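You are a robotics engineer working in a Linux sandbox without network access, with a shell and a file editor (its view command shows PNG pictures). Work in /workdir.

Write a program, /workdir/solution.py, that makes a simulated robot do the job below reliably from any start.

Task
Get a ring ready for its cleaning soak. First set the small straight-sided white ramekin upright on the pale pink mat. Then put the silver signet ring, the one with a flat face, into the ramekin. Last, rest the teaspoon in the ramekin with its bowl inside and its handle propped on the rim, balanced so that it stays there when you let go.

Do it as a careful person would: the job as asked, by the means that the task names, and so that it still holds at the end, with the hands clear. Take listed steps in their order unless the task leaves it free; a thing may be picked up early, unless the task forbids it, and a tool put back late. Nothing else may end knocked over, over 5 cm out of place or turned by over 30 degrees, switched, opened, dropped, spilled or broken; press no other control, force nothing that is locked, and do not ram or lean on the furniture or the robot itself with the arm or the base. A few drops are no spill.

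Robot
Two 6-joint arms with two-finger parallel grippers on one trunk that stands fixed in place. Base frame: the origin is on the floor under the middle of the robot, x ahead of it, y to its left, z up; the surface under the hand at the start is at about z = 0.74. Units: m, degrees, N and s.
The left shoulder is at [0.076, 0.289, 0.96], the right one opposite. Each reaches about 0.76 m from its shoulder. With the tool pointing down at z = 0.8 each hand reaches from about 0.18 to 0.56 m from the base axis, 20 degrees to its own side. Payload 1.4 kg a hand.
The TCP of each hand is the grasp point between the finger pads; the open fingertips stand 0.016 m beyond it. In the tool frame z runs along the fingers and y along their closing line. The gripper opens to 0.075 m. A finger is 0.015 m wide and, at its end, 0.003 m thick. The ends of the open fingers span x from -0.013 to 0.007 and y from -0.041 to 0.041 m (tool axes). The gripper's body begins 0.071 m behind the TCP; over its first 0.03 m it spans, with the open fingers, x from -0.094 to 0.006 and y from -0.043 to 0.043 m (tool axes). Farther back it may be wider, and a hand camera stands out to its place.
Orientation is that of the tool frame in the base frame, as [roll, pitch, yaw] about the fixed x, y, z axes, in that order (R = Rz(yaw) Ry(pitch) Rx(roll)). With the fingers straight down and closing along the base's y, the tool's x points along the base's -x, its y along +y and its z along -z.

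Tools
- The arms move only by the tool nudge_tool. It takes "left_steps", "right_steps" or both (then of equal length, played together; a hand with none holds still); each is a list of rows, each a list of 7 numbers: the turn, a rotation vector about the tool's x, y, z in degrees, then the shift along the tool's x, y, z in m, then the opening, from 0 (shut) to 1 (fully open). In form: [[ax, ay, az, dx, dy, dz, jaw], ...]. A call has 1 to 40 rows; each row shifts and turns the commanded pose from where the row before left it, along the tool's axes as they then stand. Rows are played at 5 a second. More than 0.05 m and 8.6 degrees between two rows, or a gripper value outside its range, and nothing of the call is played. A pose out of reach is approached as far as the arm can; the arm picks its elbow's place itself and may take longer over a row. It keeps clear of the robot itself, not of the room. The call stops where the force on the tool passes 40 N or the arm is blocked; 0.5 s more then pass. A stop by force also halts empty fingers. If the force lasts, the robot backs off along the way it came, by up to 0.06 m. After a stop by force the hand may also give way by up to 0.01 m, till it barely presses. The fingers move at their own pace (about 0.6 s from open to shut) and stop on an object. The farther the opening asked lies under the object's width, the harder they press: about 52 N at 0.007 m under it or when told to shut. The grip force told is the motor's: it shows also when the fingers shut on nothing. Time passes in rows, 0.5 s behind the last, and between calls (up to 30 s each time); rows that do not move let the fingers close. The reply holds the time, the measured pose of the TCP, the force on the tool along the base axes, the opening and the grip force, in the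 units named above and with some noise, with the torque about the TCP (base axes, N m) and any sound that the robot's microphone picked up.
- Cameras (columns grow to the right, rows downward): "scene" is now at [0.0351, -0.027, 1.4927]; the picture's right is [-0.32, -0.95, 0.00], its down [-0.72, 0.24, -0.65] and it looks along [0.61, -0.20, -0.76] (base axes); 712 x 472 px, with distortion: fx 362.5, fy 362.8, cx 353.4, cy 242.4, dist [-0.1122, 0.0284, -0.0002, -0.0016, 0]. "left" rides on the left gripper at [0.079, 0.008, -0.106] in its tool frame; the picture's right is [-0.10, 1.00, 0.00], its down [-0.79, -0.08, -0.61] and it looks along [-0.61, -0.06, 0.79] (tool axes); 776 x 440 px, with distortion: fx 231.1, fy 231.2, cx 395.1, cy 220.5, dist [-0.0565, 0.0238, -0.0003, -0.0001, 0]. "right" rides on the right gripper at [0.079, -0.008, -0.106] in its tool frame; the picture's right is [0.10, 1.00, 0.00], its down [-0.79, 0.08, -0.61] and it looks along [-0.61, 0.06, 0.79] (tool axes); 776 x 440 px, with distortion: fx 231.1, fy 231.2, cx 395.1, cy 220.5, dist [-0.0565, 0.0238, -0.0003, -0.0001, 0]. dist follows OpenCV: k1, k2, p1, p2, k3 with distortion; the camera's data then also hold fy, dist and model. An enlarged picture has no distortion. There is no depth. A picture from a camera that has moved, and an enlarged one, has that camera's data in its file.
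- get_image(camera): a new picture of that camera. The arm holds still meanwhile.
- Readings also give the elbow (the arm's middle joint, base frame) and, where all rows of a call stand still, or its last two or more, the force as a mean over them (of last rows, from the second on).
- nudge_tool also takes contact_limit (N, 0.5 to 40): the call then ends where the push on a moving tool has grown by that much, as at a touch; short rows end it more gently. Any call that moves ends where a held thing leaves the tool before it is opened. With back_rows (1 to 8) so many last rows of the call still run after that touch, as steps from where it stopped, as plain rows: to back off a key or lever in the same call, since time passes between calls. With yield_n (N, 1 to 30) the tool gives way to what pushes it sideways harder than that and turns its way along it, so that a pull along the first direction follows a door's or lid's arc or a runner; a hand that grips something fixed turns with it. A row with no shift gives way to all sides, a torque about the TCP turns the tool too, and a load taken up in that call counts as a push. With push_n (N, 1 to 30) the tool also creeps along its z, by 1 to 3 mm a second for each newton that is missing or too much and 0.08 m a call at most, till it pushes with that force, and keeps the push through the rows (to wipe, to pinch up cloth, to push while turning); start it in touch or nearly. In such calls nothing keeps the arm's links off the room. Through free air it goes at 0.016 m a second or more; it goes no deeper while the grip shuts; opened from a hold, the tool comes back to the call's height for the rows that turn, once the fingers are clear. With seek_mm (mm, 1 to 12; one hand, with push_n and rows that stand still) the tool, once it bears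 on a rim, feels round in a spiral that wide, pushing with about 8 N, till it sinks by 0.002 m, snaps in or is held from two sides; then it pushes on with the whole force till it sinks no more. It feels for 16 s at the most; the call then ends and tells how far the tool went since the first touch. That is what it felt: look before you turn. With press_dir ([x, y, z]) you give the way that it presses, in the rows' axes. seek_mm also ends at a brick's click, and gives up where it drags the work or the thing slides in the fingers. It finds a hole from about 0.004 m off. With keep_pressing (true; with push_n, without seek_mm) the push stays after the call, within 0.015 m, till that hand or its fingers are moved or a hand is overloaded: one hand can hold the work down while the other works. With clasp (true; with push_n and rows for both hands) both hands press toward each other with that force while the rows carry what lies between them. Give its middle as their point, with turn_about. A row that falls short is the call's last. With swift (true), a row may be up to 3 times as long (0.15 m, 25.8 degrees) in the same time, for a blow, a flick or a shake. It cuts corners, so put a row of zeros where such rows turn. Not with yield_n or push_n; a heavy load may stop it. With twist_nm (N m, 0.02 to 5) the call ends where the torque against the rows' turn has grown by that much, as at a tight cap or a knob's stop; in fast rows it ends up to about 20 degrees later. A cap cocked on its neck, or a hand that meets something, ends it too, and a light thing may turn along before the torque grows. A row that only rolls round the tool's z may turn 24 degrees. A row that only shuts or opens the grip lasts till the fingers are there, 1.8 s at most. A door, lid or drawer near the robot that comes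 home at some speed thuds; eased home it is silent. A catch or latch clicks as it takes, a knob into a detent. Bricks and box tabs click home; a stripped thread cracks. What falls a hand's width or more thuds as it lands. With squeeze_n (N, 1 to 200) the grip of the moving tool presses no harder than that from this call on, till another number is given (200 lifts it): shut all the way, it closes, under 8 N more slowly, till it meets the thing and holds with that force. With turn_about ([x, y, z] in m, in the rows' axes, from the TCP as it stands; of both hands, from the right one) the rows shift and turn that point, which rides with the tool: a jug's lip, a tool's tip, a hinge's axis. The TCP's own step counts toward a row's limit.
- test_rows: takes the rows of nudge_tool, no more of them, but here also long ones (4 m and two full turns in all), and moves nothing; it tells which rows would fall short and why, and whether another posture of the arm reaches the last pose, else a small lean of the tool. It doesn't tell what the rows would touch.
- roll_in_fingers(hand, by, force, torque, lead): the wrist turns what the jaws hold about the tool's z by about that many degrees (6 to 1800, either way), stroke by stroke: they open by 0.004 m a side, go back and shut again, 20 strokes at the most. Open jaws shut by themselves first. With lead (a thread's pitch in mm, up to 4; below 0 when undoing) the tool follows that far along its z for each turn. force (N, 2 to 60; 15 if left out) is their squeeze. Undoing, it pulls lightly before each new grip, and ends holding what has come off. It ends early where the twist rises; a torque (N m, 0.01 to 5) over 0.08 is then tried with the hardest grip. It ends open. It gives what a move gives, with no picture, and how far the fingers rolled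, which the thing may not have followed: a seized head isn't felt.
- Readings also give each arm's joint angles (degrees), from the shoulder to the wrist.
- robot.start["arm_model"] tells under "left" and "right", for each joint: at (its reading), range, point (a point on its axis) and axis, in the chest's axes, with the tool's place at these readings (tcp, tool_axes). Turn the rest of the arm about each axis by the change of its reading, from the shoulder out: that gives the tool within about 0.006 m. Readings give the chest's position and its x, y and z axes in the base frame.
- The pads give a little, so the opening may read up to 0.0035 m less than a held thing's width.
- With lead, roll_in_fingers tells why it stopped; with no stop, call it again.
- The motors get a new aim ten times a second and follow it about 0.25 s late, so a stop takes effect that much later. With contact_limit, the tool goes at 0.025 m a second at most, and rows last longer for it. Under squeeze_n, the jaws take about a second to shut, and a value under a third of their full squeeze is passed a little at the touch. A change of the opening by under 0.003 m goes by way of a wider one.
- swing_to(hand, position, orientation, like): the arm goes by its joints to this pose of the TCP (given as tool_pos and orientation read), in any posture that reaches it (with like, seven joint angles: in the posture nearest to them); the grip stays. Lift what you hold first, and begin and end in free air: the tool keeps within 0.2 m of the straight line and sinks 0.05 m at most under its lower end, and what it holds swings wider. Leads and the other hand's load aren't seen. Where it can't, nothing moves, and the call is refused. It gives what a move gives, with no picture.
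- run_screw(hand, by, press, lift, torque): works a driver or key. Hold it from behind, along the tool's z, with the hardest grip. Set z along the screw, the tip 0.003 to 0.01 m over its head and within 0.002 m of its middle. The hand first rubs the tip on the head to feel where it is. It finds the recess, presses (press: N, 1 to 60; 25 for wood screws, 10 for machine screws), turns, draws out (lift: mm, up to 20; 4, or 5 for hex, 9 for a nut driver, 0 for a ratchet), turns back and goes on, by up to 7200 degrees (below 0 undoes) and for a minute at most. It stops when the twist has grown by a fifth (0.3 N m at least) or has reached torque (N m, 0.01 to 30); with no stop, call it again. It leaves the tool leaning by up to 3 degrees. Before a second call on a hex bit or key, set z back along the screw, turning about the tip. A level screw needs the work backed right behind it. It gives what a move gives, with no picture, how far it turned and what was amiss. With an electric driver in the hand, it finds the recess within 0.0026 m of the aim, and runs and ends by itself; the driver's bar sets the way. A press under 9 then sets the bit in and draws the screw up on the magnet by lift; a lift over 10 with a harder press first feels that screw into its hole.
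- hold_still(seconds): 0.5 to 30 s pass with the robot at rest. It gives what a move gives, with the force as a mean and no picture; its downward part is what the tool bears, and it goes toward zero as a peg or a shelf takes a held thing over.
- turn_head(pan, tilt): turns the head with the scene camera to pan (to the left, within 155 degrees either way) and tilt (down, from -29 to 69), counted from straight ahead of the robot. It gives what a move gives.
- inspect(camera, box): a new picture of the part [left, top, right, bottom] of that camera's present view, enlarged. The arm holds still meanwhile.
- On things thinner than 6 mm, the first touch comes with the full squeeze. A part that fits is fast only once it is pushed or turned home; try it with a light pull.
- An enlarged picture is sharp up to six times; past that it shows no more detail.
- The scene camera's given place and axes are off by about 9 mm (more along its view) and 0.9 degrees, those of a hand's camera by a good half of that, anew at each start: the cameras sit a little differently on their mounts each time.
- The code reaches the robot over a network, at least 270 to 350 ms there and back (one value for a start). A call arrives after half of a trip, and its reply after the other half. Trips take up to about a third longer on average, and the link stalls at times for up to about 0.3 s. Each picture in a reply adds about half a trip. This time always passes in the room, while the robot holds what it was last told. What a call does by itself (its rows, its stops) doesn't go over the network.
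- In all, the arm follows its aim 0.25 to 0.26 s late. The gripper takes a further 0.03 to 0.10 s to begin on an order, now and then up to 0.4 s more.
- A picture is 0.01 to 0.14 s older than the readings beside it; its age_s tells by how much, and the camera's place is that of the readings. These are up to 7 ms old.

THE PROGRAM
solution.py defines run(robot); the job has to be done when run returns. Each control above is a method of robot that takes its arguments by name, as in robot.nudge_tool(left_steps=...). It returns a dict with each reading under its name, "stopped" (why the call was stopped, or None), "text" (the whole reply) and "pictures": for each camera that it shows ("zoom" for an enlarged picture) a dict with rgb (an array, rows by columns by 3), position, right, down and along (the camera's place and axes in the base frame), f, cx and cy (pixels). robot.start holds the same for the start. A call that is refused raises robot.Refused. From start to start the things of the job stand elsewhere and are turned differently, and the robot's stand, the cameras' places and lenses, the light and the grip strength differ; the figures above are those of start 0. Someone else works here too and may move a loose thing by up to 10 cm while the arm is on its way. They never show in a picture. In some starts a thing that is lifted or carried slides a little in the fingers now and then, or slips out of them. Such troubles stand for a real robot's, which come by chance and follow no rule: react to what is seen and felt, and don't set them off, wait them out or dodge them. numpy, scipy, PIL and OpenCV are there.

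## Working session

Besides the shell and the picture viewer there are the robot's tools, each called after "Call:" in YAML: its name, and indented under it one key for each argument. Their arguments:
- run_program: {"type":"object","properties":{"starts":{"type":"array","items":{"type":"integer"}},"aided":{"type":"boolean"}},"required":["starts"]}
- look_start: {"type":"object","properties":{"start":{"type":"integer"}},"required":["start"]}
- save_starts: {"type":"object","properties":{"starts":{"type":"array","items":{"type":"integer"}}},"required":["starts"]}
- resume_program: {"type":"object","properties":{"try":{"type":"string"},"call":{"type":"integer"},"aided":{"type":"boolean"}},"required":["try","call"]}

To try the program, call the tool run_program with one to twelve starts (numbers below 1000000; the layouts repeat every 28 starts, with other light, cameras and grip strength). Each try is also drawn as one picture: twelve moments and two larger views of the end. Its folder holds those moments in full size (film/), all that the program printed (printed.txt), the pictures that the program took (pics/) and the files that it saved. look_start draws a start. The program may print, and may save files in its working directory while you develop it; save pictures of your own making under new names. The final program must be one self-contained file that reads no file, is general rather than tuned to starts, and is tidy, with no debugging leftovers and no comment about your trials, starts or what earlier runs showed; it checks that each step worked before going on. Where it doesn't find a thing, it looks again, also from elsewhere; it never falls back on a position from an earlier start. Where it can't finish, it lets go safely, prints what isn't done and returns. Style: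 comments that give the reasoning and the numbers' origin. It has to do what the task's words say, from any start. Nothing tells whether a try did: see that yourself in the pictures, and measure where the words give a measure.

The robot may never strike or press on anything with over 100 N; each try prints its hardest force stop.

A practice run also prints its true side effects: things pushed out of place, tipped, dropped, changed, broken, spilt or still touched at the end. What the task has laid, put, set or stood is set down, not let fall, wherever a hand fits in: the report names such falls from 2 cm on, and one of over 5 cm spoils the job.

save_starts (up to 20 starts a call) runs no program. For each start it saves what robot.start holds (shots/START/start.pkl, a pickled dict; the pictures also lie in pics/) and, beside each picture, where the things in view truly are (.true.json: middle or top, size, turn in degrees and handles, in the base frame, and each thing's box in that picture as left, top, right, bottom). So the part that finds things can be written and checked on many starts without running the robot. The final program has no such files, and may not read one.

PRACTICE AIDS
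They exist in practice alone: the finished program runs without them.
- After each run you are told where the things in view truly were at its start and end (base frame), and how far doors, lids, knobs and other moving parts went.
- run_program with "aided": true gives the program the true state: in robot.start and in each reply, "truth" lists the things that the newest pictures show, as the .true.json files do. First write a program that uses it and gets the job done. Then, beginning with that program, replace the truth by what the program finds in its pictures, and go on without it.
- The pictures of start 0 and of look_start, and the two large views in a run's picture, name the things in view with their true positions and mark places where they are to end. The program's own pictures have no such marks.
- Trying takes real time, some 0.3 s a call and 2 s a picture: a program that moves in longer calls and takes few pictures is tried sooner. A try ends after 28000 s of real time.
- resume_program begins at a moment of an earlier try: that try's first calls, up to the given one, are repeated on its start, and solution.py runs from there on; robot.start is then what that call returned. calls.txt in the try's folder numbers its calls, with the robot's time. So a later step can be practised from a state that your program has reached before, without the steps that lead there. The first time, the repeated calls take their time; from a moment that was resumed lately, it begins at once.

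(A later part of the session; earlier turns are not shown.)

Call:
run_program:
  starts: [62,90,56,57,65,71,77,80,61,73,82,76]
  aided: true

```text
start 62: the program ran to its end; ended at 176 s after 96 calls; force stops 0; side effects: none; picture: runs/026_start62/film.png
truly, at the start (base frame, m): bead dish middle [0.219, 0.201, 0.763], turned 152.0 degrees; pink bead mat middle [0.414, 0.064, 0.742], turned 133.0 degrees; silver signet ring middle [0.224, 0.336, 0.748], turned -143.0 degrees; bead spoon middle [0.342, 0.564, 0.747], turned -137.0 degrees; short ruler middle [0.344, 0.01, 0.745], turned 133.0 degrees; far bead box lid middle [0.487, 0.402, 0.778], turned to -0.0 degrees (shut 0.0, open 115.0); far bead box middle [0.487, 0.403, 0.758], turned 135.0 degrees; blue bead mat middle [0.134, 0.301, 0.742], turned 134.0 degrees; silver loop earring middle [0.537, -0.038, 1.122], turned 135.0 degrees; long ruler middle [0.107, 0.275, 0.745], turned 140.0 degrees; purple bracelet middle [0.166, 0.654, 0.852], turned 135.0 degrees; silver disc earring middle [0.55, -0.099, 1.134], turned 135.0 degrees; wire script pendant middle [0.564, -0.117, 1.108], turned 135.0 degrees; bracelet arm middle [0.184, 0.636, 0.81], turned 135.0 degrees; beaded tassel earring middle [0.567, -0.155, 0.832], turned 135.0 degrees; branch earring stand middle [0.543, -0.145, 0.966], turned 135.0 degrees
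truly, at the end (base frame, m): bead dish middle [0.396, 0.085, 0.761], turned 105.0 degrees; pink bead mat middle [0.414, 0.064, 0.742], turned 133.0 degrees; silver signet ring middle [0.396, 0.084, 0.756], turned -34.0 degrees; bead spoon middle [0.425, 0.111, 0.779], turned -137.0 degrees; blue bead mat middle [0.134, 0.301, 0.742], turned 134.0 degrees; long ruler middle [0.107, 0.275, 0.745], turned 140.0 degrees; purple bracelet middle [0.166, 0.654, 0.852], turned 135.0 degrees; bracelet arm middle [0.184, 0.636, 0.81], turned 135.0 degrees; grey bead middle [0.39, 0.327, 0.748], turned 151.0 degrees; short ruler middle [0.344, 0.01, 0.745], turned 133.0 degrees; grey bead middle [0.449, 0.283, 0.748], turned -97.0 degrees; far bead box lid middle [0.487, 0.402, 0.778], turned to -0.0 degrees (shut 0.0, open 115.0); grey bead middle [0.456, 0.275, 0.748], turned 169.0 degrees; grey bead middle [0.463, 0.283, 0.748], turned 127.0 degrees; far bead box middle [0.487, 0.403, 0.758], turned 135.0 degrees; grey bead middle [0.463, 0.268, 0.748], turned -134.0 degrees
truly, parts that move: far bead box lid turns from 0 (shut) to 115 (open) degrees: -0 at the start, -0 to -0 on the way, -0 at the end; rear top drawer slides from 0 (shut) to 305 (open) mm: 0 at the start, 0 to 0 on the way, 0 at the end; near bead box lid turns from 0 (shut) to 115 (open) degrees: -0 at the start, -0 to -0 on the way, -0 at the end
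Done: the ramekin is on the pink mat, with the ring in it and the spoon propped on its rim.

start 90: the program ran to its end; ended at 132 s after 72 calls; force stops 0; side effects: none; picture: runs/026_start90/film.png
truly, at the start (base frame, m): bead dish middle [0.219, 0.201, 0.763], turned 152.0 degrees; pink bead mat middle [0.414, 0.064, 0.742], turned 133.0 degrees; silver signet ring middle [0.224, 0.336, 0.748], turned -143.0 degrees; bead spoon middle [0.342, 0.564, 0.747], turned -137.0 degrees; short ruler middle [0.344, 0.01, 0.745], turned 133.0 degrees; silver loop earring middle [0.537, -0.038, 1.122], turned 135.0 degrees; blue bead mat middle [0.134, 0.301, 0.742], turned 134.0 degrees; long ruler middle [0.107, 0.275, 0.745], turned 140.0 degrees; silver disc earring middle [0.55, -0.099, 1.134], turned 135.0 degrees; wire script pendant middle [0.564, -0.117, 1.108], turned 135.0 degrees; far bead box lid middle [0.487, 0.402, 0.778], turned to -0.0 degrees (shut 0.0, open 115.0); far bead box middle [0.487, 0.403, 0.758], turned 135.0 degrees; beaded tassel earring middle [0.567, -0.155, 0.832], turned 135.0 degrees; branch earring stand middle [0.543, -0.145, 0.966], turned 135.0 degrees; purple bracelet middle [0.166, 0.654, 0.852], turned 135.0 degrees; rear top drawer middle [0.478, -0.016, 0.609], slid to 0.0 (shut 0.0, open 0.305)
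truly, at the end (base frame, m): bead dish middle [0.395, 0.083, 0.761], turned 106.0 degrees; pink bead mat middle [0.414, 0.064, 0.742], turned 133.0 degrees; silver signet ring middle [0.395, 0.086, 0.756], turned 97.0 degrees; bead spoon middle [0.433, 0.092, 0.779], turned -161.0 degrees; blue bead mat middle [0.135, 0.301, 0.742], turned 134.0 degrees; long ruler middle [0.108, 0.275, 0.745], turned 140.0 degrees; bracelet arm middle [0.184, 0.636, 0.81], turned 135.0 degrees; navy blue bead middle [0.352, 0.379, 0.748], turned 67.0 degrees; navy blue bead middle [0.359, 0.386, 0.748], turned 25.0 degrees; navy blue bead middle [0.359, 0.372, 0.748], turned -177.0 degrees; navy blue bead middle [0.367, 0.379, 0.748], turned -23.0 degrees; navy blue bead middle [0.366, 0.365, 0.748], turned -17.0 degrees; navy blue bead middle [0.374, 0.387, 0.748], turned -25.0 degrees; navy blue bead middle [0.373, 0.372, 0.748], turned -10.0 degrees; navy blue bead middle [0.374, 0.358, 0.748], turned -57.0 degrees; navy blue bead middle [0.381, 0.38, 0.748], turned 174.0 degrees
truly, parts that move: far bead box lid turns from 0 (shut) to 115 (open) degrees: -0 at the start, -0 to -0 on the way, -0 at the end; rear top drawer slides from 0 (shut) to 305 (open) mm: 0 at the start, 0 to 0 on the way, 0 at the end; near bead box lid turns from 0 (shut) to 115 (open) degrees: -0 at the start, -0 to -0 on the way, -0 at the end
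Done: the ramekin is on the pink mat, with the ring in it and the spoon propped on its rim.

start 56: the program ran to its end; ended at 201 s after 110 calls; force stops 0; side effects: none; picture: runs/026_start56/film.png
truly, at the start (base frame, m): bead dish middle [0.469, -0.054, 0.761], turned 84.0 degrees; pink bead mat middle [0.438, -0.298, 0.742], turned 89.0 degrees; silver signet ring middle [0.428, 0.15, 0.748], turned -99.0 degrees; bead spoon middle [0.668, 0.096, 0.747], turned 158.0 degrees; short ruler middle [0.35, -0.285, 0.745], turned 88.0 degrees; long ruler middle [0.37, 0.068, 0.745], turned 95.0 degrees; blue bead mat middle [0.408, 0.068, 0.742], turned 89.0 degrees; spring bead stopper middle [0.467, 0.15, 0.749], turned 90.0 degrees; spring bead stopper middle [0.467, 0.21, 0.749], turned 90.0 degrees; silver loop earring middle [0.453, -0.456, 1.122], turned 90.0 degrees; silver disc earring middle [0.419, -0.509, 1.134], turned 90.0 degrees; purple bracelet middle [0.68, 0.295, 0.852], turned 90.0 degrees; wire script pendant middle [0.416, -0.531, 1.108], turned 90.0 degrees
truly, at the end (base frame, m): bead dish middle [0.441, -0.277, 0.761], turned 117.0 degrees; pink bead mat middle [0.438, -0.298, 0.742], turned 89.0 degrees; silver signet ring middle [0.438, -0.281, 0.756], turned -130.0 degrees; bead spoon middle [0.481, -0.278, 0.779], turned -178.0 degrees; short ruler middle [0.35, -0.285, 0.745], turned 88.0 degrees; ultrasonic cleaner plug middle [0.282, 0.78, 0.835], turned 90.0 degrees; measuring jug middle [0.51, 0.54, 0.812], turned 30.0 degrees; long ruler middle [0.37, 0.069, 0.745], turned 95.0 degrees
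truly, parts that move: rear top drawer slides from 0 (shut) to 305 (open) mm: 0 at the start, 0 to 0 on the way, 0 at the end
Looking again, as the spoon is not where it was.
Done: the ramekin is on the pink mat, with the ring in it and the spoon propped on its rim.

start 57: the program ran to its end; ended at 290 s after 173 calls; force stops 0; side effects: none; picture: runs/026_start57/film.png
truly, at the start (base frame, m): bead dish middle [0.384, 0.099, 0.761], turned -41.0 degrees; pink bead mat middle [0.388, -0.198, 0.742], turned 89.0 degrees; silver signet ring middle [0.441, 0.195, 0.748], turned -146.0 degrees; bead spoon middle [0.568, 0.166, 0.747], turned -10.0 degrees; short ruler middle [0.3, -0.185, 0.745], turned 88.0 degrees; long ruler middle [0.32, 0.168, 0.745], turned 95.0 degrees; blue bead mat middle [0.358, 0.168, 0.742], turned 89.0 degrees; spring bead stopper middle [0.417, 0.25, 0.749], turned 90.0 degrees; spring bead stopper middle [0.417, 0.31, 0.749], turned 90.0 degrees; silver loop earring middle [0.403, -0.356, 1.122], turned 90.0 degrees; silver disc earring middle [0.369, -0.409, 1.134], turned 90.0 degrees; purple bracelet middle [0.63, 0.395, 0.852], turned 90.0 degrees; beaded tassel earring middle [0.342, -0.461, 0.832], turned 90.0 degrees; branch earring stand middle [0.332, -0.436, 0.966], turned 90.0 degrees; far bead box lid middle [0.679, -0.01, 0.778], turned to -0.0 degrees (shut 0.0, open 115.0); rear top drawer middle [0.377, -0.299, 0.609], slid to 0.0 (shut 0.0, open 0.305)
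truly, at the end (base frame, m): bead dish middle [0.391, -0.178, 0.761], turned -25.0 degrees; pink bead mat middle [0.388, -0.198, 0.742], turned 88.0 degrees; silver signet ring middle [0.391, -0.178, 0.756], turned 166.0 degrees; bead spoon middle [0.432, -0.169, 0.779], turned -161.0 degrees; short ruler middle [0.3, -0.185, 0.745], turned 88.0 degrees; long ruler middle [0.32, 0.168, 0.745], turned 95.0 degrees; spring bead stopper middle [0.417, 0.31, 0.749], turned 90.0 degrees; silver loop earring middle [0.403, -0.356, 1.122], turned 90.0 degrees; spring bead stopper middle [0.417, 0.25, 0.749], turned 90.0 degrees; blue bead mat middle [0.358, 0.168, 0.742], turned 89.0 degrees; silver disc earring middle [0.369, -0.409, 1.134], turned 90.0 degrees; wire script pendant middle [0.366, -0.431, 1.108], turned 90.0 degrees; branch earring stand middle [0.332, -0.436, 0.966], turned 90.0 degrees; beaded tassel earring middle [0.342, -0.461, 0.832], turned 90.0 degrees; measuring jug middle [0.46, 0.64, 0.812], turned 30.0 degrees
truly, parts that move: far bead box lid turns from 0 (shut) to 115 (open) degrees: -0 at the start, -0 to -0 on the way, -0 at the end; rear top drawer slides from 0 (shut) to 305 (open) mm: 0 at the start, 0 to 0 on the way, 0 at the end
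Looking again, as the ring is not where it was.
Looking again, as the right arm stopped (stopped in row 21 (right hand): the held thing left the tool; the commanded pose is now the measured one).
Looking again, as the right arm stopped (stopped in row 9 (right hand): the held thing left the tool; the commanded pose is now the measured one).
Looking again, as the right arm stopped (stopped in row 9 (right hand): the held thing left the tool; the commanded pose is now the measured one).
Done: the ramekin is on the pink mat, with the ring in it and the spoon propped on its rim.

start 65: the program ran to its end; ended at 180 s after 105 calls; force stops 0; side effects: none; picture: runs/026_start65/film.png
truly, at the start (base frame, m): bead dish middle [0.425, -0.019, 0.761], turned 25.0 degrees; pink bead mat middle [0.388, -0.248, 0.742], turned 89.0 degrees; silver signet ring middle [0.379, 0.1, 0.748], turned -44.0 degrees; bead spoon middle [0.588, 0.096, 0.747], turned 160.0 degrees; long ruler middle [0.32, 0.118, 0.745], turned 95.0 degrees; blue bead mat middle [0.358, 0.118, 0.742], turned 89.0 degrees; spring bead stopper middle [0.417, 0.2, 0.749], turned 90.0 degrees; short ruler middle [0.3, -0.235, 0.745], turned 88.0 degrees; spring bead stopper middle [0.417, 0.26, 0.749], turned 90.0 degrees; silver disc earring middle [0.369, -0.459, 1.134], turned 90.0 degrees; wire script pendant middle [0.366, -0.481, 1.108], turned 90.0 degrees; purple bracelet middle [0.63, 0.345, 0.852], turned 90.0 degrees; beaded tassel earring middle [0.342, -0.511, 0.832], turned 90.0 degrees; branch earring stand middle [0.332, -0.486, 0.966], turned 90.0 degrees; bracelet arm middle [0.63, 0.32, 0.81], turned 90.0 degrees; far bead box lid middle [0.679, -0.06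, 0.778], turned to -0.0 degrees (shut 0.0, open 115.0)
truly, at the end (base frame, m): bead dish middle [0.389, -0.228, 0.761], turned 43.0 degrees; pink bead mat middle [0.388, -0.248, 0.742], turned 89.0 degrees; silver signet ring middle [0.391, -0.23, 0.756], turned -118.0 degrees; bead spoon middle [0.425, -0.219, 0.778], turned -165.0 degrees; short ruler middle [0.3, -0.235, 0.745], turned 88.0 degrees; spring bead stopper middle [0.417, 0.26, 0.749], turned 90.0 degrees; measuring jug middle [0.46, 0.59, 0.812], turned 30.0 degrees; long ruler middle [0.32, 0.118, 0.745], turned 95.0 degrees; spring bead stopper middle [0.417, 0.2, 0.749], turned 90.0 degrees; silver loop earring middle [0.403, -0.406, 1.122], turned 90.0 degrees; blue bead mat middle [0.358, 0.118, 0.742], turned 89.0 degrees; silver disc earring middle [0.369, -0.459, 1.134], turned 90.0 degrees; wire script pendant middle [0.366, -0.481, 1.108], turned 90.0 degrees
truly, parts that move: far bead box lid turns from 0 (shut) to 115 (open) degrees: -0 at the start, -0 to -0 on the way, -0 at the end; rear top drawer slides from 0 (shut) to 305 (open) mm: 0 at the start, 0 to 0 on the way, 0 at the end
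Done: the ramekin is on the pink mat, with the ring in it and the spoon propped on its rim.

start 71: the program ran to its end; ended at 188 s after 101 calls; force stops 0; side effects: none; picture: runs/026_start71/film.png
truly, at the start (base frame, m): bead dish middle [0.434, -0.014, 0.761], turned 17.0 degrees; pink bead mat middle [0.388, -0.248, 0.742], turned 88.0 degrees; silver signet ring middle [0.396, 0.126, 0.748], turned 171.0 degrees; bead spoon middle [0.567, 0.111, 0.747], turned 139.0 degrees; long ruler middle [0.32, 0.118, 0.745], turned 95.0 degrees; short ruler middle [0.3, -0.236, 0.745], turned 88.0 degrees; blue bead mat middle [0.358, 0.118, 0.742], turned 89.0 degrees; spring bead stopper middle [0.417, 0.2, 0.749], turned 90.0 degrees; spring bead stopper middle [0.417, 0.26, 0.749], turned 90.0 degrees; silver loop earring middle [0.403, -0.407, 1.122], turned 90.0 degrees; silver disc earring middle [0.369, -0.459, 1.134], turned 90.0 degrees; purple bracelet middle [0.63, 0.345, 0.852], turned 90.0 degrees; far bead box lid middle [0.679, -0.06, 0.778], turned to -0.0 degrees (shut 0.0, open 115.0); beaded tassel earring middle [0.341, -0.511, 0.832], turned 90.0 degrees; branch earring stand middle [0.332, -0.487, 0.966], turned 90.0 degrees; far bead box middle [0.679, -0.059, 0.758], turned 90.0 degrees
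truly, at the end (base frame, m): bead dish middle [0.393, -0.229, 0.761], turned 35.0 degrees; pink bead mat middle [0.388, -0.248, 0.742], turned 89.0 degrees; silver signet ring middle [0.396, -0.229, 0.756], turned 142.0 degrees; bead spoon middle [0.427, -0.218, 0.779], turned -164.0 degrees; short ruler middle [0.3, -0.236, 0.745], turned 88.0 degrees; spring bead stopper middle [0.417, 0.26, 0.749], turned 90.0 degrees; measuring jug middle [0.46, 0.59, 0.812], turned 30.0 degrees; long ruler middle [0.32, 0.118, 0.745], turned 95.0 degrees; spring bead stopper middle [0.417, 0.2, 0.749], turned 90.0 degrees; silver loop earring middle [0.403, -0.407, 1.122], turned 90.0 degrees; blue bead mat middle [0.358, 0.118, 0.742], turned 89.0 degrees; silver disc earring middle [0.369, -0.459, 1.134], turned 90.0 degrees
truly, parts that move: far bead box lid turns from 0 (shut) to 115 (open) degrees: -0 at the start, -0 to -0 on the way, -0 at the end; rear top drawer slides from 0 (shut) to 305 (open) mm: 0 at the start, 0 to 0 on the way, 0 at the end
Done: the ramekin is on the pink mat, with the ring in it and the spoon propped on its rim.

start 77: the program ran to its end; ended at 176 s after 97 calls; force stops 0; side effects: none; picture: runs/026_start77/film.png
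truly, at the start (base frame, m): bead dish middle [0.393, 0.045, 0.763], turned -18.0 degrees; pink bead mat middle [0.438, -0.248, 0.742], turned 88.0 degrees; silver signet ring middle [0.478, 0.043, 0.748], turned 165.0 degrees; bead spoon middle [0.618, 0.135, 0.747], turned 95.0 degrees; long ruler middle [0.37, 0.118, 0.745], turned 95.0 degrees; blue bead mat middle [0.408, 0.118, 0.742], turned 89.0 degrees; short ruler middle [0.35, -0.236, 0.745], turned 88.0 degrees; spring bead stopper middle [0.467, 0.2, 0.749], turned 90.0 degrees; spring bead stopper middle [0.467, 0.26, 0.749], turned 90.0 degrees; silver loop earring middle [0.453, -0.407, 1.122], turned 90.0 degrees; silver disc earring middle [0.419, -0.459, 1.134], turned 90.0 degrees; wire script pendant middle [0.416, -0.481, 1.108], turned 90.0 degrees; beaded tassel earring middle [0.391, -0.511, 0.832], turned 90.0 degrees; branch earring stand middle [0.382, -0.487, 0.966], turned 90.0 degrees; rear top drawer middle [0.426, -0.349, 0.609], slid to 0.0 (shut 0.0, open 0.305); purple bracelet middle [0.68, 0.345, 0.852], turned 90.0 degrees
truly, at the end (base frame, m): bead dish middle [0.432, -0.23, 0.761], turned -16.0 degrees; pink bead mat middle [0.438, -0.248, 0.742], turned 88.0 degrees; silver signet ring middle [0.427, -0.229, 0.756], turned 145.0 degrees; bead spoon middle [0.469, -0.231, 0.778], turned -177.0 degrees; short ruler middle [0.35, -0.236, 0.745], turned 88.0 degrees; spring bead stopper middle [0.467, 0.26, 0.749], turned 90.0 degrees; long ruler middle [0.37, 0.118, 0.745], turned 95.0 degrees
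truly, parts that move: rear top drawer slides from 0 (shut) to 305 (open) mm: 0 at the start, 0 to 0 on the way, 0 at the end
Done: the ramekin is on the pink mat, with the ring in it and the spoon propped on its rim.

start 80: the program ran to its end; ended at 242 s after 145 calls; force stops 0; side effects: none; picture: runs/026_start80/film.png
truly, at the start (base frame, m): bead dish middle [0.419, 0.051, 0.761], turned 3.0 degrees; pink bead mat middle [0.388, -0.198, 0.742], turned 88.0 degrees; silver signet ring middle [0.378, 0.16, 0.748], turned -116.0 degrees; bead spoon middle [0.577, 0.232, 0.747], turned 162.0 degrees; short ruler middle [0.3, -0.186, 0.745], turned 88.0 degrees; long ruler middle [0.32, 0.168, 0.745], turned 95.0 degrees; blue bead mat middle [0.358, 0.168, 0.742], turned 89.0 degrees; spring bead stopper middle [0.417, 0.25, 0.749], turned 90.0 degrees; spring bead stopper middle [0.417, 0.31, 0.749], turned 90.0 degrees; silver loop earring middle [0.403, -0.357, 1.122], turned 90.0 degrees; silver disc earring middle [0.369, -0.409, 1.134], turned 90.0 degrees; wire script pendant middle [0.366, -0.431, 1.108], turned 90.0 degrees; purple bracelet middle [0.63, 0.395, 0.852], turned 90.0 degrees; beaded tassel earring middle [0.341, -0.461, 0.832], turned 90.0 degrees
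truly, at the end (base frame, m): bead dish middle [0.387, -0.178, 0.761], turned 19.0 degrees; pink bead mat middle [0.388, -0.198, 0.742], turned 88.0 degrees; silver signet ring middle [0.382, -0.18, 0.756], turned 173.0 degrees; bead spoon middle [0.425, -0.169, 0.778], turned -162.0 degrees; short ruler middle [0.3, -0.186, 0.745], turned 88.0 degrees; spring bead stopper middle [0.417, 0.31, 0.749], turned 90.0 degrees; long ruler middle [0.321, 0.168, 0.745], turned 95.0 degrees; silver loop earring middle [0.403, -0.357, 1.122], turned 90.0 degrees; spring bead stopper middle [0.417, 0.25, 0.749], turned 90.0 degrees; blue bead mat middle [0.358, 0.168, 0.742], turned 89.0 degrees; silver disc earring middle [0.369, -0.409, 1.134], turned 90.0 degrees; wire script pendant middle [0.366, -0.431, 1.108], turned 90.0 degrees; branch earring stand middle [0.332, -0.437, 0.966], turned 90.0 degrees; beaded tassel earring middle [0.341, -0.461, 0.832], turned 90.0 degrees; measuring jug middle [0.46, 0.64, 0.812], turned 30.0 degrees
truly, parts that move: far bead box lid turns from 0 (shut) to 115 (open) degrees: -0 at the start, -0 to -0 on the way, -0 at the end; rear top drawer slides from 0 (shut) to 305 (open) mm: 0 at the start, 0 to 0 on the way, 0 at the end; near bead box lid turns from 0 (shut) to 115 (open) degrees: -0 at the start, -0 to -0 on the way, -0 at the end; rear middle drawer slides from 0 (shut) to 305 (open) mm: 0 at the start, 0 to 0 on the way, 0 at the end; silver link turns from 0 (shut) to 75 (open) degrees: -0.1 at the start, -0.1 to -0.1 on the way, -0.1 at the end; silver link turns from 0 (shut) to 75 (open) degrees: 0 at the start, 0 to 0 on the way, 0 at the end; silver link turns from 0 (shut) to 75 (open) degrees: -0 at the start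, -0 to -0 on the way, -0 at the end
Looking again, as the ring is not in the fingers.
Looking again, as the spoon is not where it was.
Done: the ramekin is on the pink mat, with the ring in it and the spoon propped on its rim.

start 61: the program ran to its end; ended at 193 s after 113 calls; force stops 0; side effects: none; picture: runs/026_start61/film.png
truly, at the start (base frame, m): bead dish middle [0.46, -0.035, 0.761], turned -166.0 degrees; pink bead mat middle [0.438, -0.298, 0.742], turned 89.0 degrees; silver signet ring middle [0.423, 0.105, 0.748], turned 56.0 degrees; bead spoon middle [0.659, 0.081, 0.747], turned -81.0 degrees; long ruler middle [0.37, 0.068, 0.745], turned 95.0 degrees; blue bead mat middle [0.408, 0.068, 0.742], turned 89.0 degrees; short ruler middle [0.35, -0.285, 0.745], turned 88.0 degrees; spring bead stopper middle [0.467, 0.15, 0.749], turned 90.0 degrees; spring bead stopper middle [0.467, 0.21, 0.749], turned 90.0 degrees; purple bracelet middle [0.68, 0.295, 0.852], turned 90.0 degrees; silver disc earring middle [0.419, -0.509, 1.134], turned 90.0 degrees; wire script pendant middle [0.416, -0.531, 1.108], turned 90.0 degrees; bracelet arm middle [0.68, 0.27, 0.81], turned 90.0 degrees
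truly, at the end (base frame, m): bead dish middle [0.441, -0.279, 0.761], turned 152.0 degrees; pink bead mat middle [0.438, -0.298, 0.742], turned 89.0 degrees; silver signet ring middle [0.445, -0.278, 0.756], turned 10.0 degrees; bead spoon middle [0.481, -0.28, 0.779], turned 179.0 degrees; short ruler middle [0.35, -0.285, 0.745], turned 88.0 degrees; measuring jug middle [0.51, 0.54, 0.812], turned 30.0 degrees; ultrasonic cleaner plug middle [0.282, 0.78, 0.835], turned 90.0 degrees; spring bead stopper middle [0.467, 0.21, 0.749], turned 90.0 degrees
truly, parts that move: rear top drawer slides from 0 (shut) to 305 (open) mm: 0 at the start, 0 to 0 on the way, 0 at the end; far bead box lid turns from 0 (shut) to 115 (open) degrees: -0 at the start, -0 to -0 on the way, -0 at the end
Done: the ramekin is on the pink mat, with the ring in it and the spoon propped on its rim.

start 73: the program ran to its end; ended at 215 s after 119 calls; force stops 0; side effects: none; picture: runs/026_start73/film.png
truly, at the start (base frame, m): bead dish middle [0.412, -0.034, 0.761], turned -164.0 degrees; pink bead mat middle [0.388, -0.298, 0.742], turned 88.0 degrees; silver signet ring middle [0.374, 0.078, 0.748], turned 101.0 degrees; bead spoon middle [0.662, 0.095, 0.747], turned -171.0 degrees; short ruler middle [0.3, -0.286, 0.745], turned 88.0 degrees; long ruler middle [0.32, 0.068, 0.745], turned 95.0 degrees; silver loop earring middle [0.403, -0.457, 1.122], turned 90.0 degrees; blue bead mat middle [0.358, 0.068, 0.742], turned 89.0 degrees; spring bead stopper middle [0.417, 0.15, 0.749], turned 90.0 degrees; spring bead stopper middle [0.417, 0.21, 0.749], turned 90.0 degrees; silver disc earring middle [0.369, -0.509, 1.134], turned 90.0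 degrees; wire script pendant middle [0.366, -0.531, 1.108], turned 90.0 degrees; beaded tassel earring middle [0.341, -0.561, 0.832], turned 90.0 degrees; branch earring stand middle [0.332, -0.537, 0.966], turned 90.0 degrees; rear top drawer middle [0.376, -0.399, 0.609], slid to 0.0 (shut 0.0, open 0.305); far bead box lid middle [0.679, -0.11, 0.778], turned to -0.0 degrees (shut 0.0, open 115.0)
truly, at the end (base frame, m): bead dish middle [0.384, -0.274, 0.761], turned 125.0 degrees; pink bead mat middle [0.388, -0.298, 0.742], turned 88.0 degrees; silver signet ring middle [0.375, -0.277, 0.756], turned 87.0 degrees; bead spoon middle [0.422, -0.275, 0.778], turned -179.0 degrees; short ruler middle [0.3, -0.286, 0.745], turned 88.0 degrees; measuring jug middle [0.46, 0.54, 0.812], turned 30.0 degrees; long ruler middle [0.32, 0.068, 0.745], turned 95.0 degrees; spring bead stopper middle [0.417, 0.21, 0.749], turned 90.0 degrees; blue bead mat middle [0.358, 0.068, 0.742], turned 89.0 degrees
truly, parts that move: rear top drawer slides from 0 (shut) to 305 (open) mm: 0 at the start, 0 to 0 on the way, 0 at the end; far bead box lid turns from 0 (shut) to 115 (open) degrees: -0 at the start, -0 to -0 on the way, -0 at the end; near bead box lid turns from 0 (shut) to 115 (open) degrees: -0 at the start, -0 to -0 on the way, -0 at the end; silver link turns from 0 (shut) to 75 (open) degrees: 0 at the start, 0 to 0 on the way, 0 at the end; silver link turns from 0 (shut) to 75 (open) degrees: -0 at the start, -0 to -0 on the way, -0 at the end
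Looking again, as the right arm stopped (stopped in row 17 (right hand): the held thing left the tool; the commanded pose is now the measured one).
Done: the ramekin is on the pink mat, with the ring in it and the spoon propped on its rim.

start 82: the program ran to its end; ended at 210 s after 121 calls; force stops 0; side effects: none; picture: runs/026_start82/film.png
truly, at the start (base frame, m): bead dish middle [0.343, 0.06, 0.763], turned -56.0 degrees; pink bead mat middle [0.368, -0.204, 0.742], turned 179.0 degrees; silver signet ring middle [0.448, 0.122, 0.748], turned 153.0 degrees; bead spoon middle [0.658, 0.159, 0.747], turned 30.0 degrees; long ruler middle [0.32, 0.118, 0.745], turned 95.0 degrees; blue bead mat middle [0.358, 0.118, 0.742], turned 89.0 degrees; spring bead stopper middle [0.417, 0.2, 0.749], turned 90.0 degrees; spring bead stopper middle [0.417, 0.26, 0.749], turned 90.0 degrees; short ruler middle [0.357, -0.292, 0.745], turned 179.0 degrees; silver loop earring middle [0.403, -0.407, 1.122], turned 90.0 degrees; purple bracelet middle [0.63, 0.345, 0.852], turned 90.0 degrees; silver disc earring middle [0.369, -0.459, 1.134], turned 90.0 degrees; bracelet arm middle [0.63, 0.32, 0.81], turned 90.0 degrees; wire script pendant middle [0.366, -0.481, 1.108], turned 90.0 degrees
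truly, at the end (base frame, m): bead dish middle [0.366, -0.185, 0.761], turned -107.0 degrees; pink bead mat middle [0.368, -0.204, 0.742], turned 179.0 degrees; silver signet ring middle [0.367, -0.187, 0.756], turned 137.0 degrees; bead spoon middle [0.401, -0.167, 0.779], turned -151.0 degrees; short ruler middle [0.357, -0.292, 0.745], turned 179.0 degrees; spring bead stopper middle [0.417, 0.26, 0.749], turned 90.0 degrees; long ruler middle [0.32, 0.118, 0.745], turned 95.0 degrees; measuring jug middle [0.46, 0.59, 0.812], turned 30.0 degrees; spring bead stopper middle [0.417, 0.2, 0.749], turned 90.0 degrees; silver loop earring middle [0.403, -0.407, 1.122], turned 90.0 degrees; blue bead mat middle [0.358, 0.118, 0.742], turned 89.0 degrees; silver disc earring middle [0.369, -0.459, 1.134], turned 90.0 degrees
truly, parts that move: rear top drawer slides from 0 (shut) to 305 (open) mm: 0 at the start, 0 to 0 on the way, 0 at the end
Looking again, as the right arm stopped (stopped in row 9 (right hand): the held thing left the tool; the commanded pose is now the measured one).
Done: the ramekin is on the pink mat, with the ring in it and the spoon propped on its rim.

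start 76: the program ran to its end; ended at 171 s after 100 calls; force stops 0; side effects: none; picture: runs/026_start76/film.png
truly, at the start (base frame, m): bead dish middle [0.393, 0.029, 0.761], turned 108.0 degrees; pink bead mat middle [0.388, -0.198, 0.742], turned 88.0 degrees; silver signet ring middle [0.401, 0.119, 0.748], turned -66.0 degrees; bead spoon middle [0.612, 0.219, 0.747], turned 135.0 degrees; long ruler middle [0.32, 0.168, 0.745], turned 95.0 degrees; blue bead mat middle [0.358, 0.168, 0.742], turned 89.0 degrees; short ruler middle [0.3, -0.186, 0.745], turned 88.0 degrees; spring bead stopper middle [0.417, 0.25, 0.749], turned 90.0 degrees; spring bead stopper middle [0.417, 0.31, 0.749], turned 90.0 degrees; silver loop earring middle [0.403, -0.357, 1.122], turned 90.0 degrees; silver disc earring middle [0.369, -0.409, 1.134], turned 90.0 degrees; wire script pendant middle [0.366, -0.431, 1.108], turned 90.0 degrees; purple bracelet middle [0.63, 0.395, 0.852], turned 90.0 degrees; beaded tassel earring middle [0.341, -0.461, 0.832], turned 90.0 degrees; branch earring stand middle [0.332, -0.437, 0.966], turned 90.0 degrees; rear top drawer middle [0.376, -0.299, 0.609], slid to 0.0 (shut 0.0, open 0.305)
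truly, at the end (base frame, m): bead dish middle [0.39, -0.178, 0.761], turned 125.0 degrees; pink bead mat middle [0.388, -0.198, 0.742], turned 88.0 degrees; silver signet ring middle [0.387, -0.177, 0.756], turned -97.0 degrees; bead spoon middle [0.426, -0.171, 0.778], turned -165.0 degrees; short ruler middle [0.3, -0.186, 0.745], turned 88.0 degrees; spring bead stopper middle [0.417, 0.31, 0.749], turned 90.0 degrees; long ruler middle [0.32, 0.168, 0.745], turned 95.0 degrees; silver loop earring middle [0.403, -0.357, 1.122], turned 90.0 degrees; spring bead stopper middle [0.417, 0.25, 0.749], turned 90.0 degrees; blue bead mat middle [0.358, 0.168, 0.742], turned 89.0 degrees; silver disc earring middle [0.369, -0.409, 1.134], turned 90.0 degrees; wire script pendant middle [0.366, -0.431, 1.108], turned 90.0 degrees; branch earring stand middle [0.332, -0.437, 0.966], turned 90.0 degrees; beaded tassel earring middle [0.341, -0.461, 0.832], turned 90.0 degrees; measuring jug middle [0.46, 0.64, 0.812], turned 30.0 degrees
truly, parts that move: rear top drawer slides from 0 (shut) to 305 (open) mm: 0 at the start, 0 to 0 on the way, 0 at the end; far bead box lid turns from 0 (shut) to 115 (open) degrees: -0 at the start, -0 to -0 on the way, -0 at the end; near bead box lid turns from 0 (shut) to 115 (open) degrees: -0 at the start, -0 to -0 on the way, -0 at the end; rear middle drawer slides from 0 (shut) to 305 (open) mm: 0 at the start, 0 to 0 on the way, 0 at the end; silver link turns from 0 (shut) to 75 (open) degrees: -0.1 at the start, -0.1 to -0.1 on the way, -0.1 at the end; silver link turns from 0 (shut) to 75 (open) degrees: 0 at the start, 0 to 0 on the way, 0 at the end; silver link turns from 0 (shut) to 75 (open) degrees: -0 at the start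, -0 to -0 on the way, -0 at the end
Done: the ramekin is on the pink mat, with the ring in it and the spoon propped on its rim.
```

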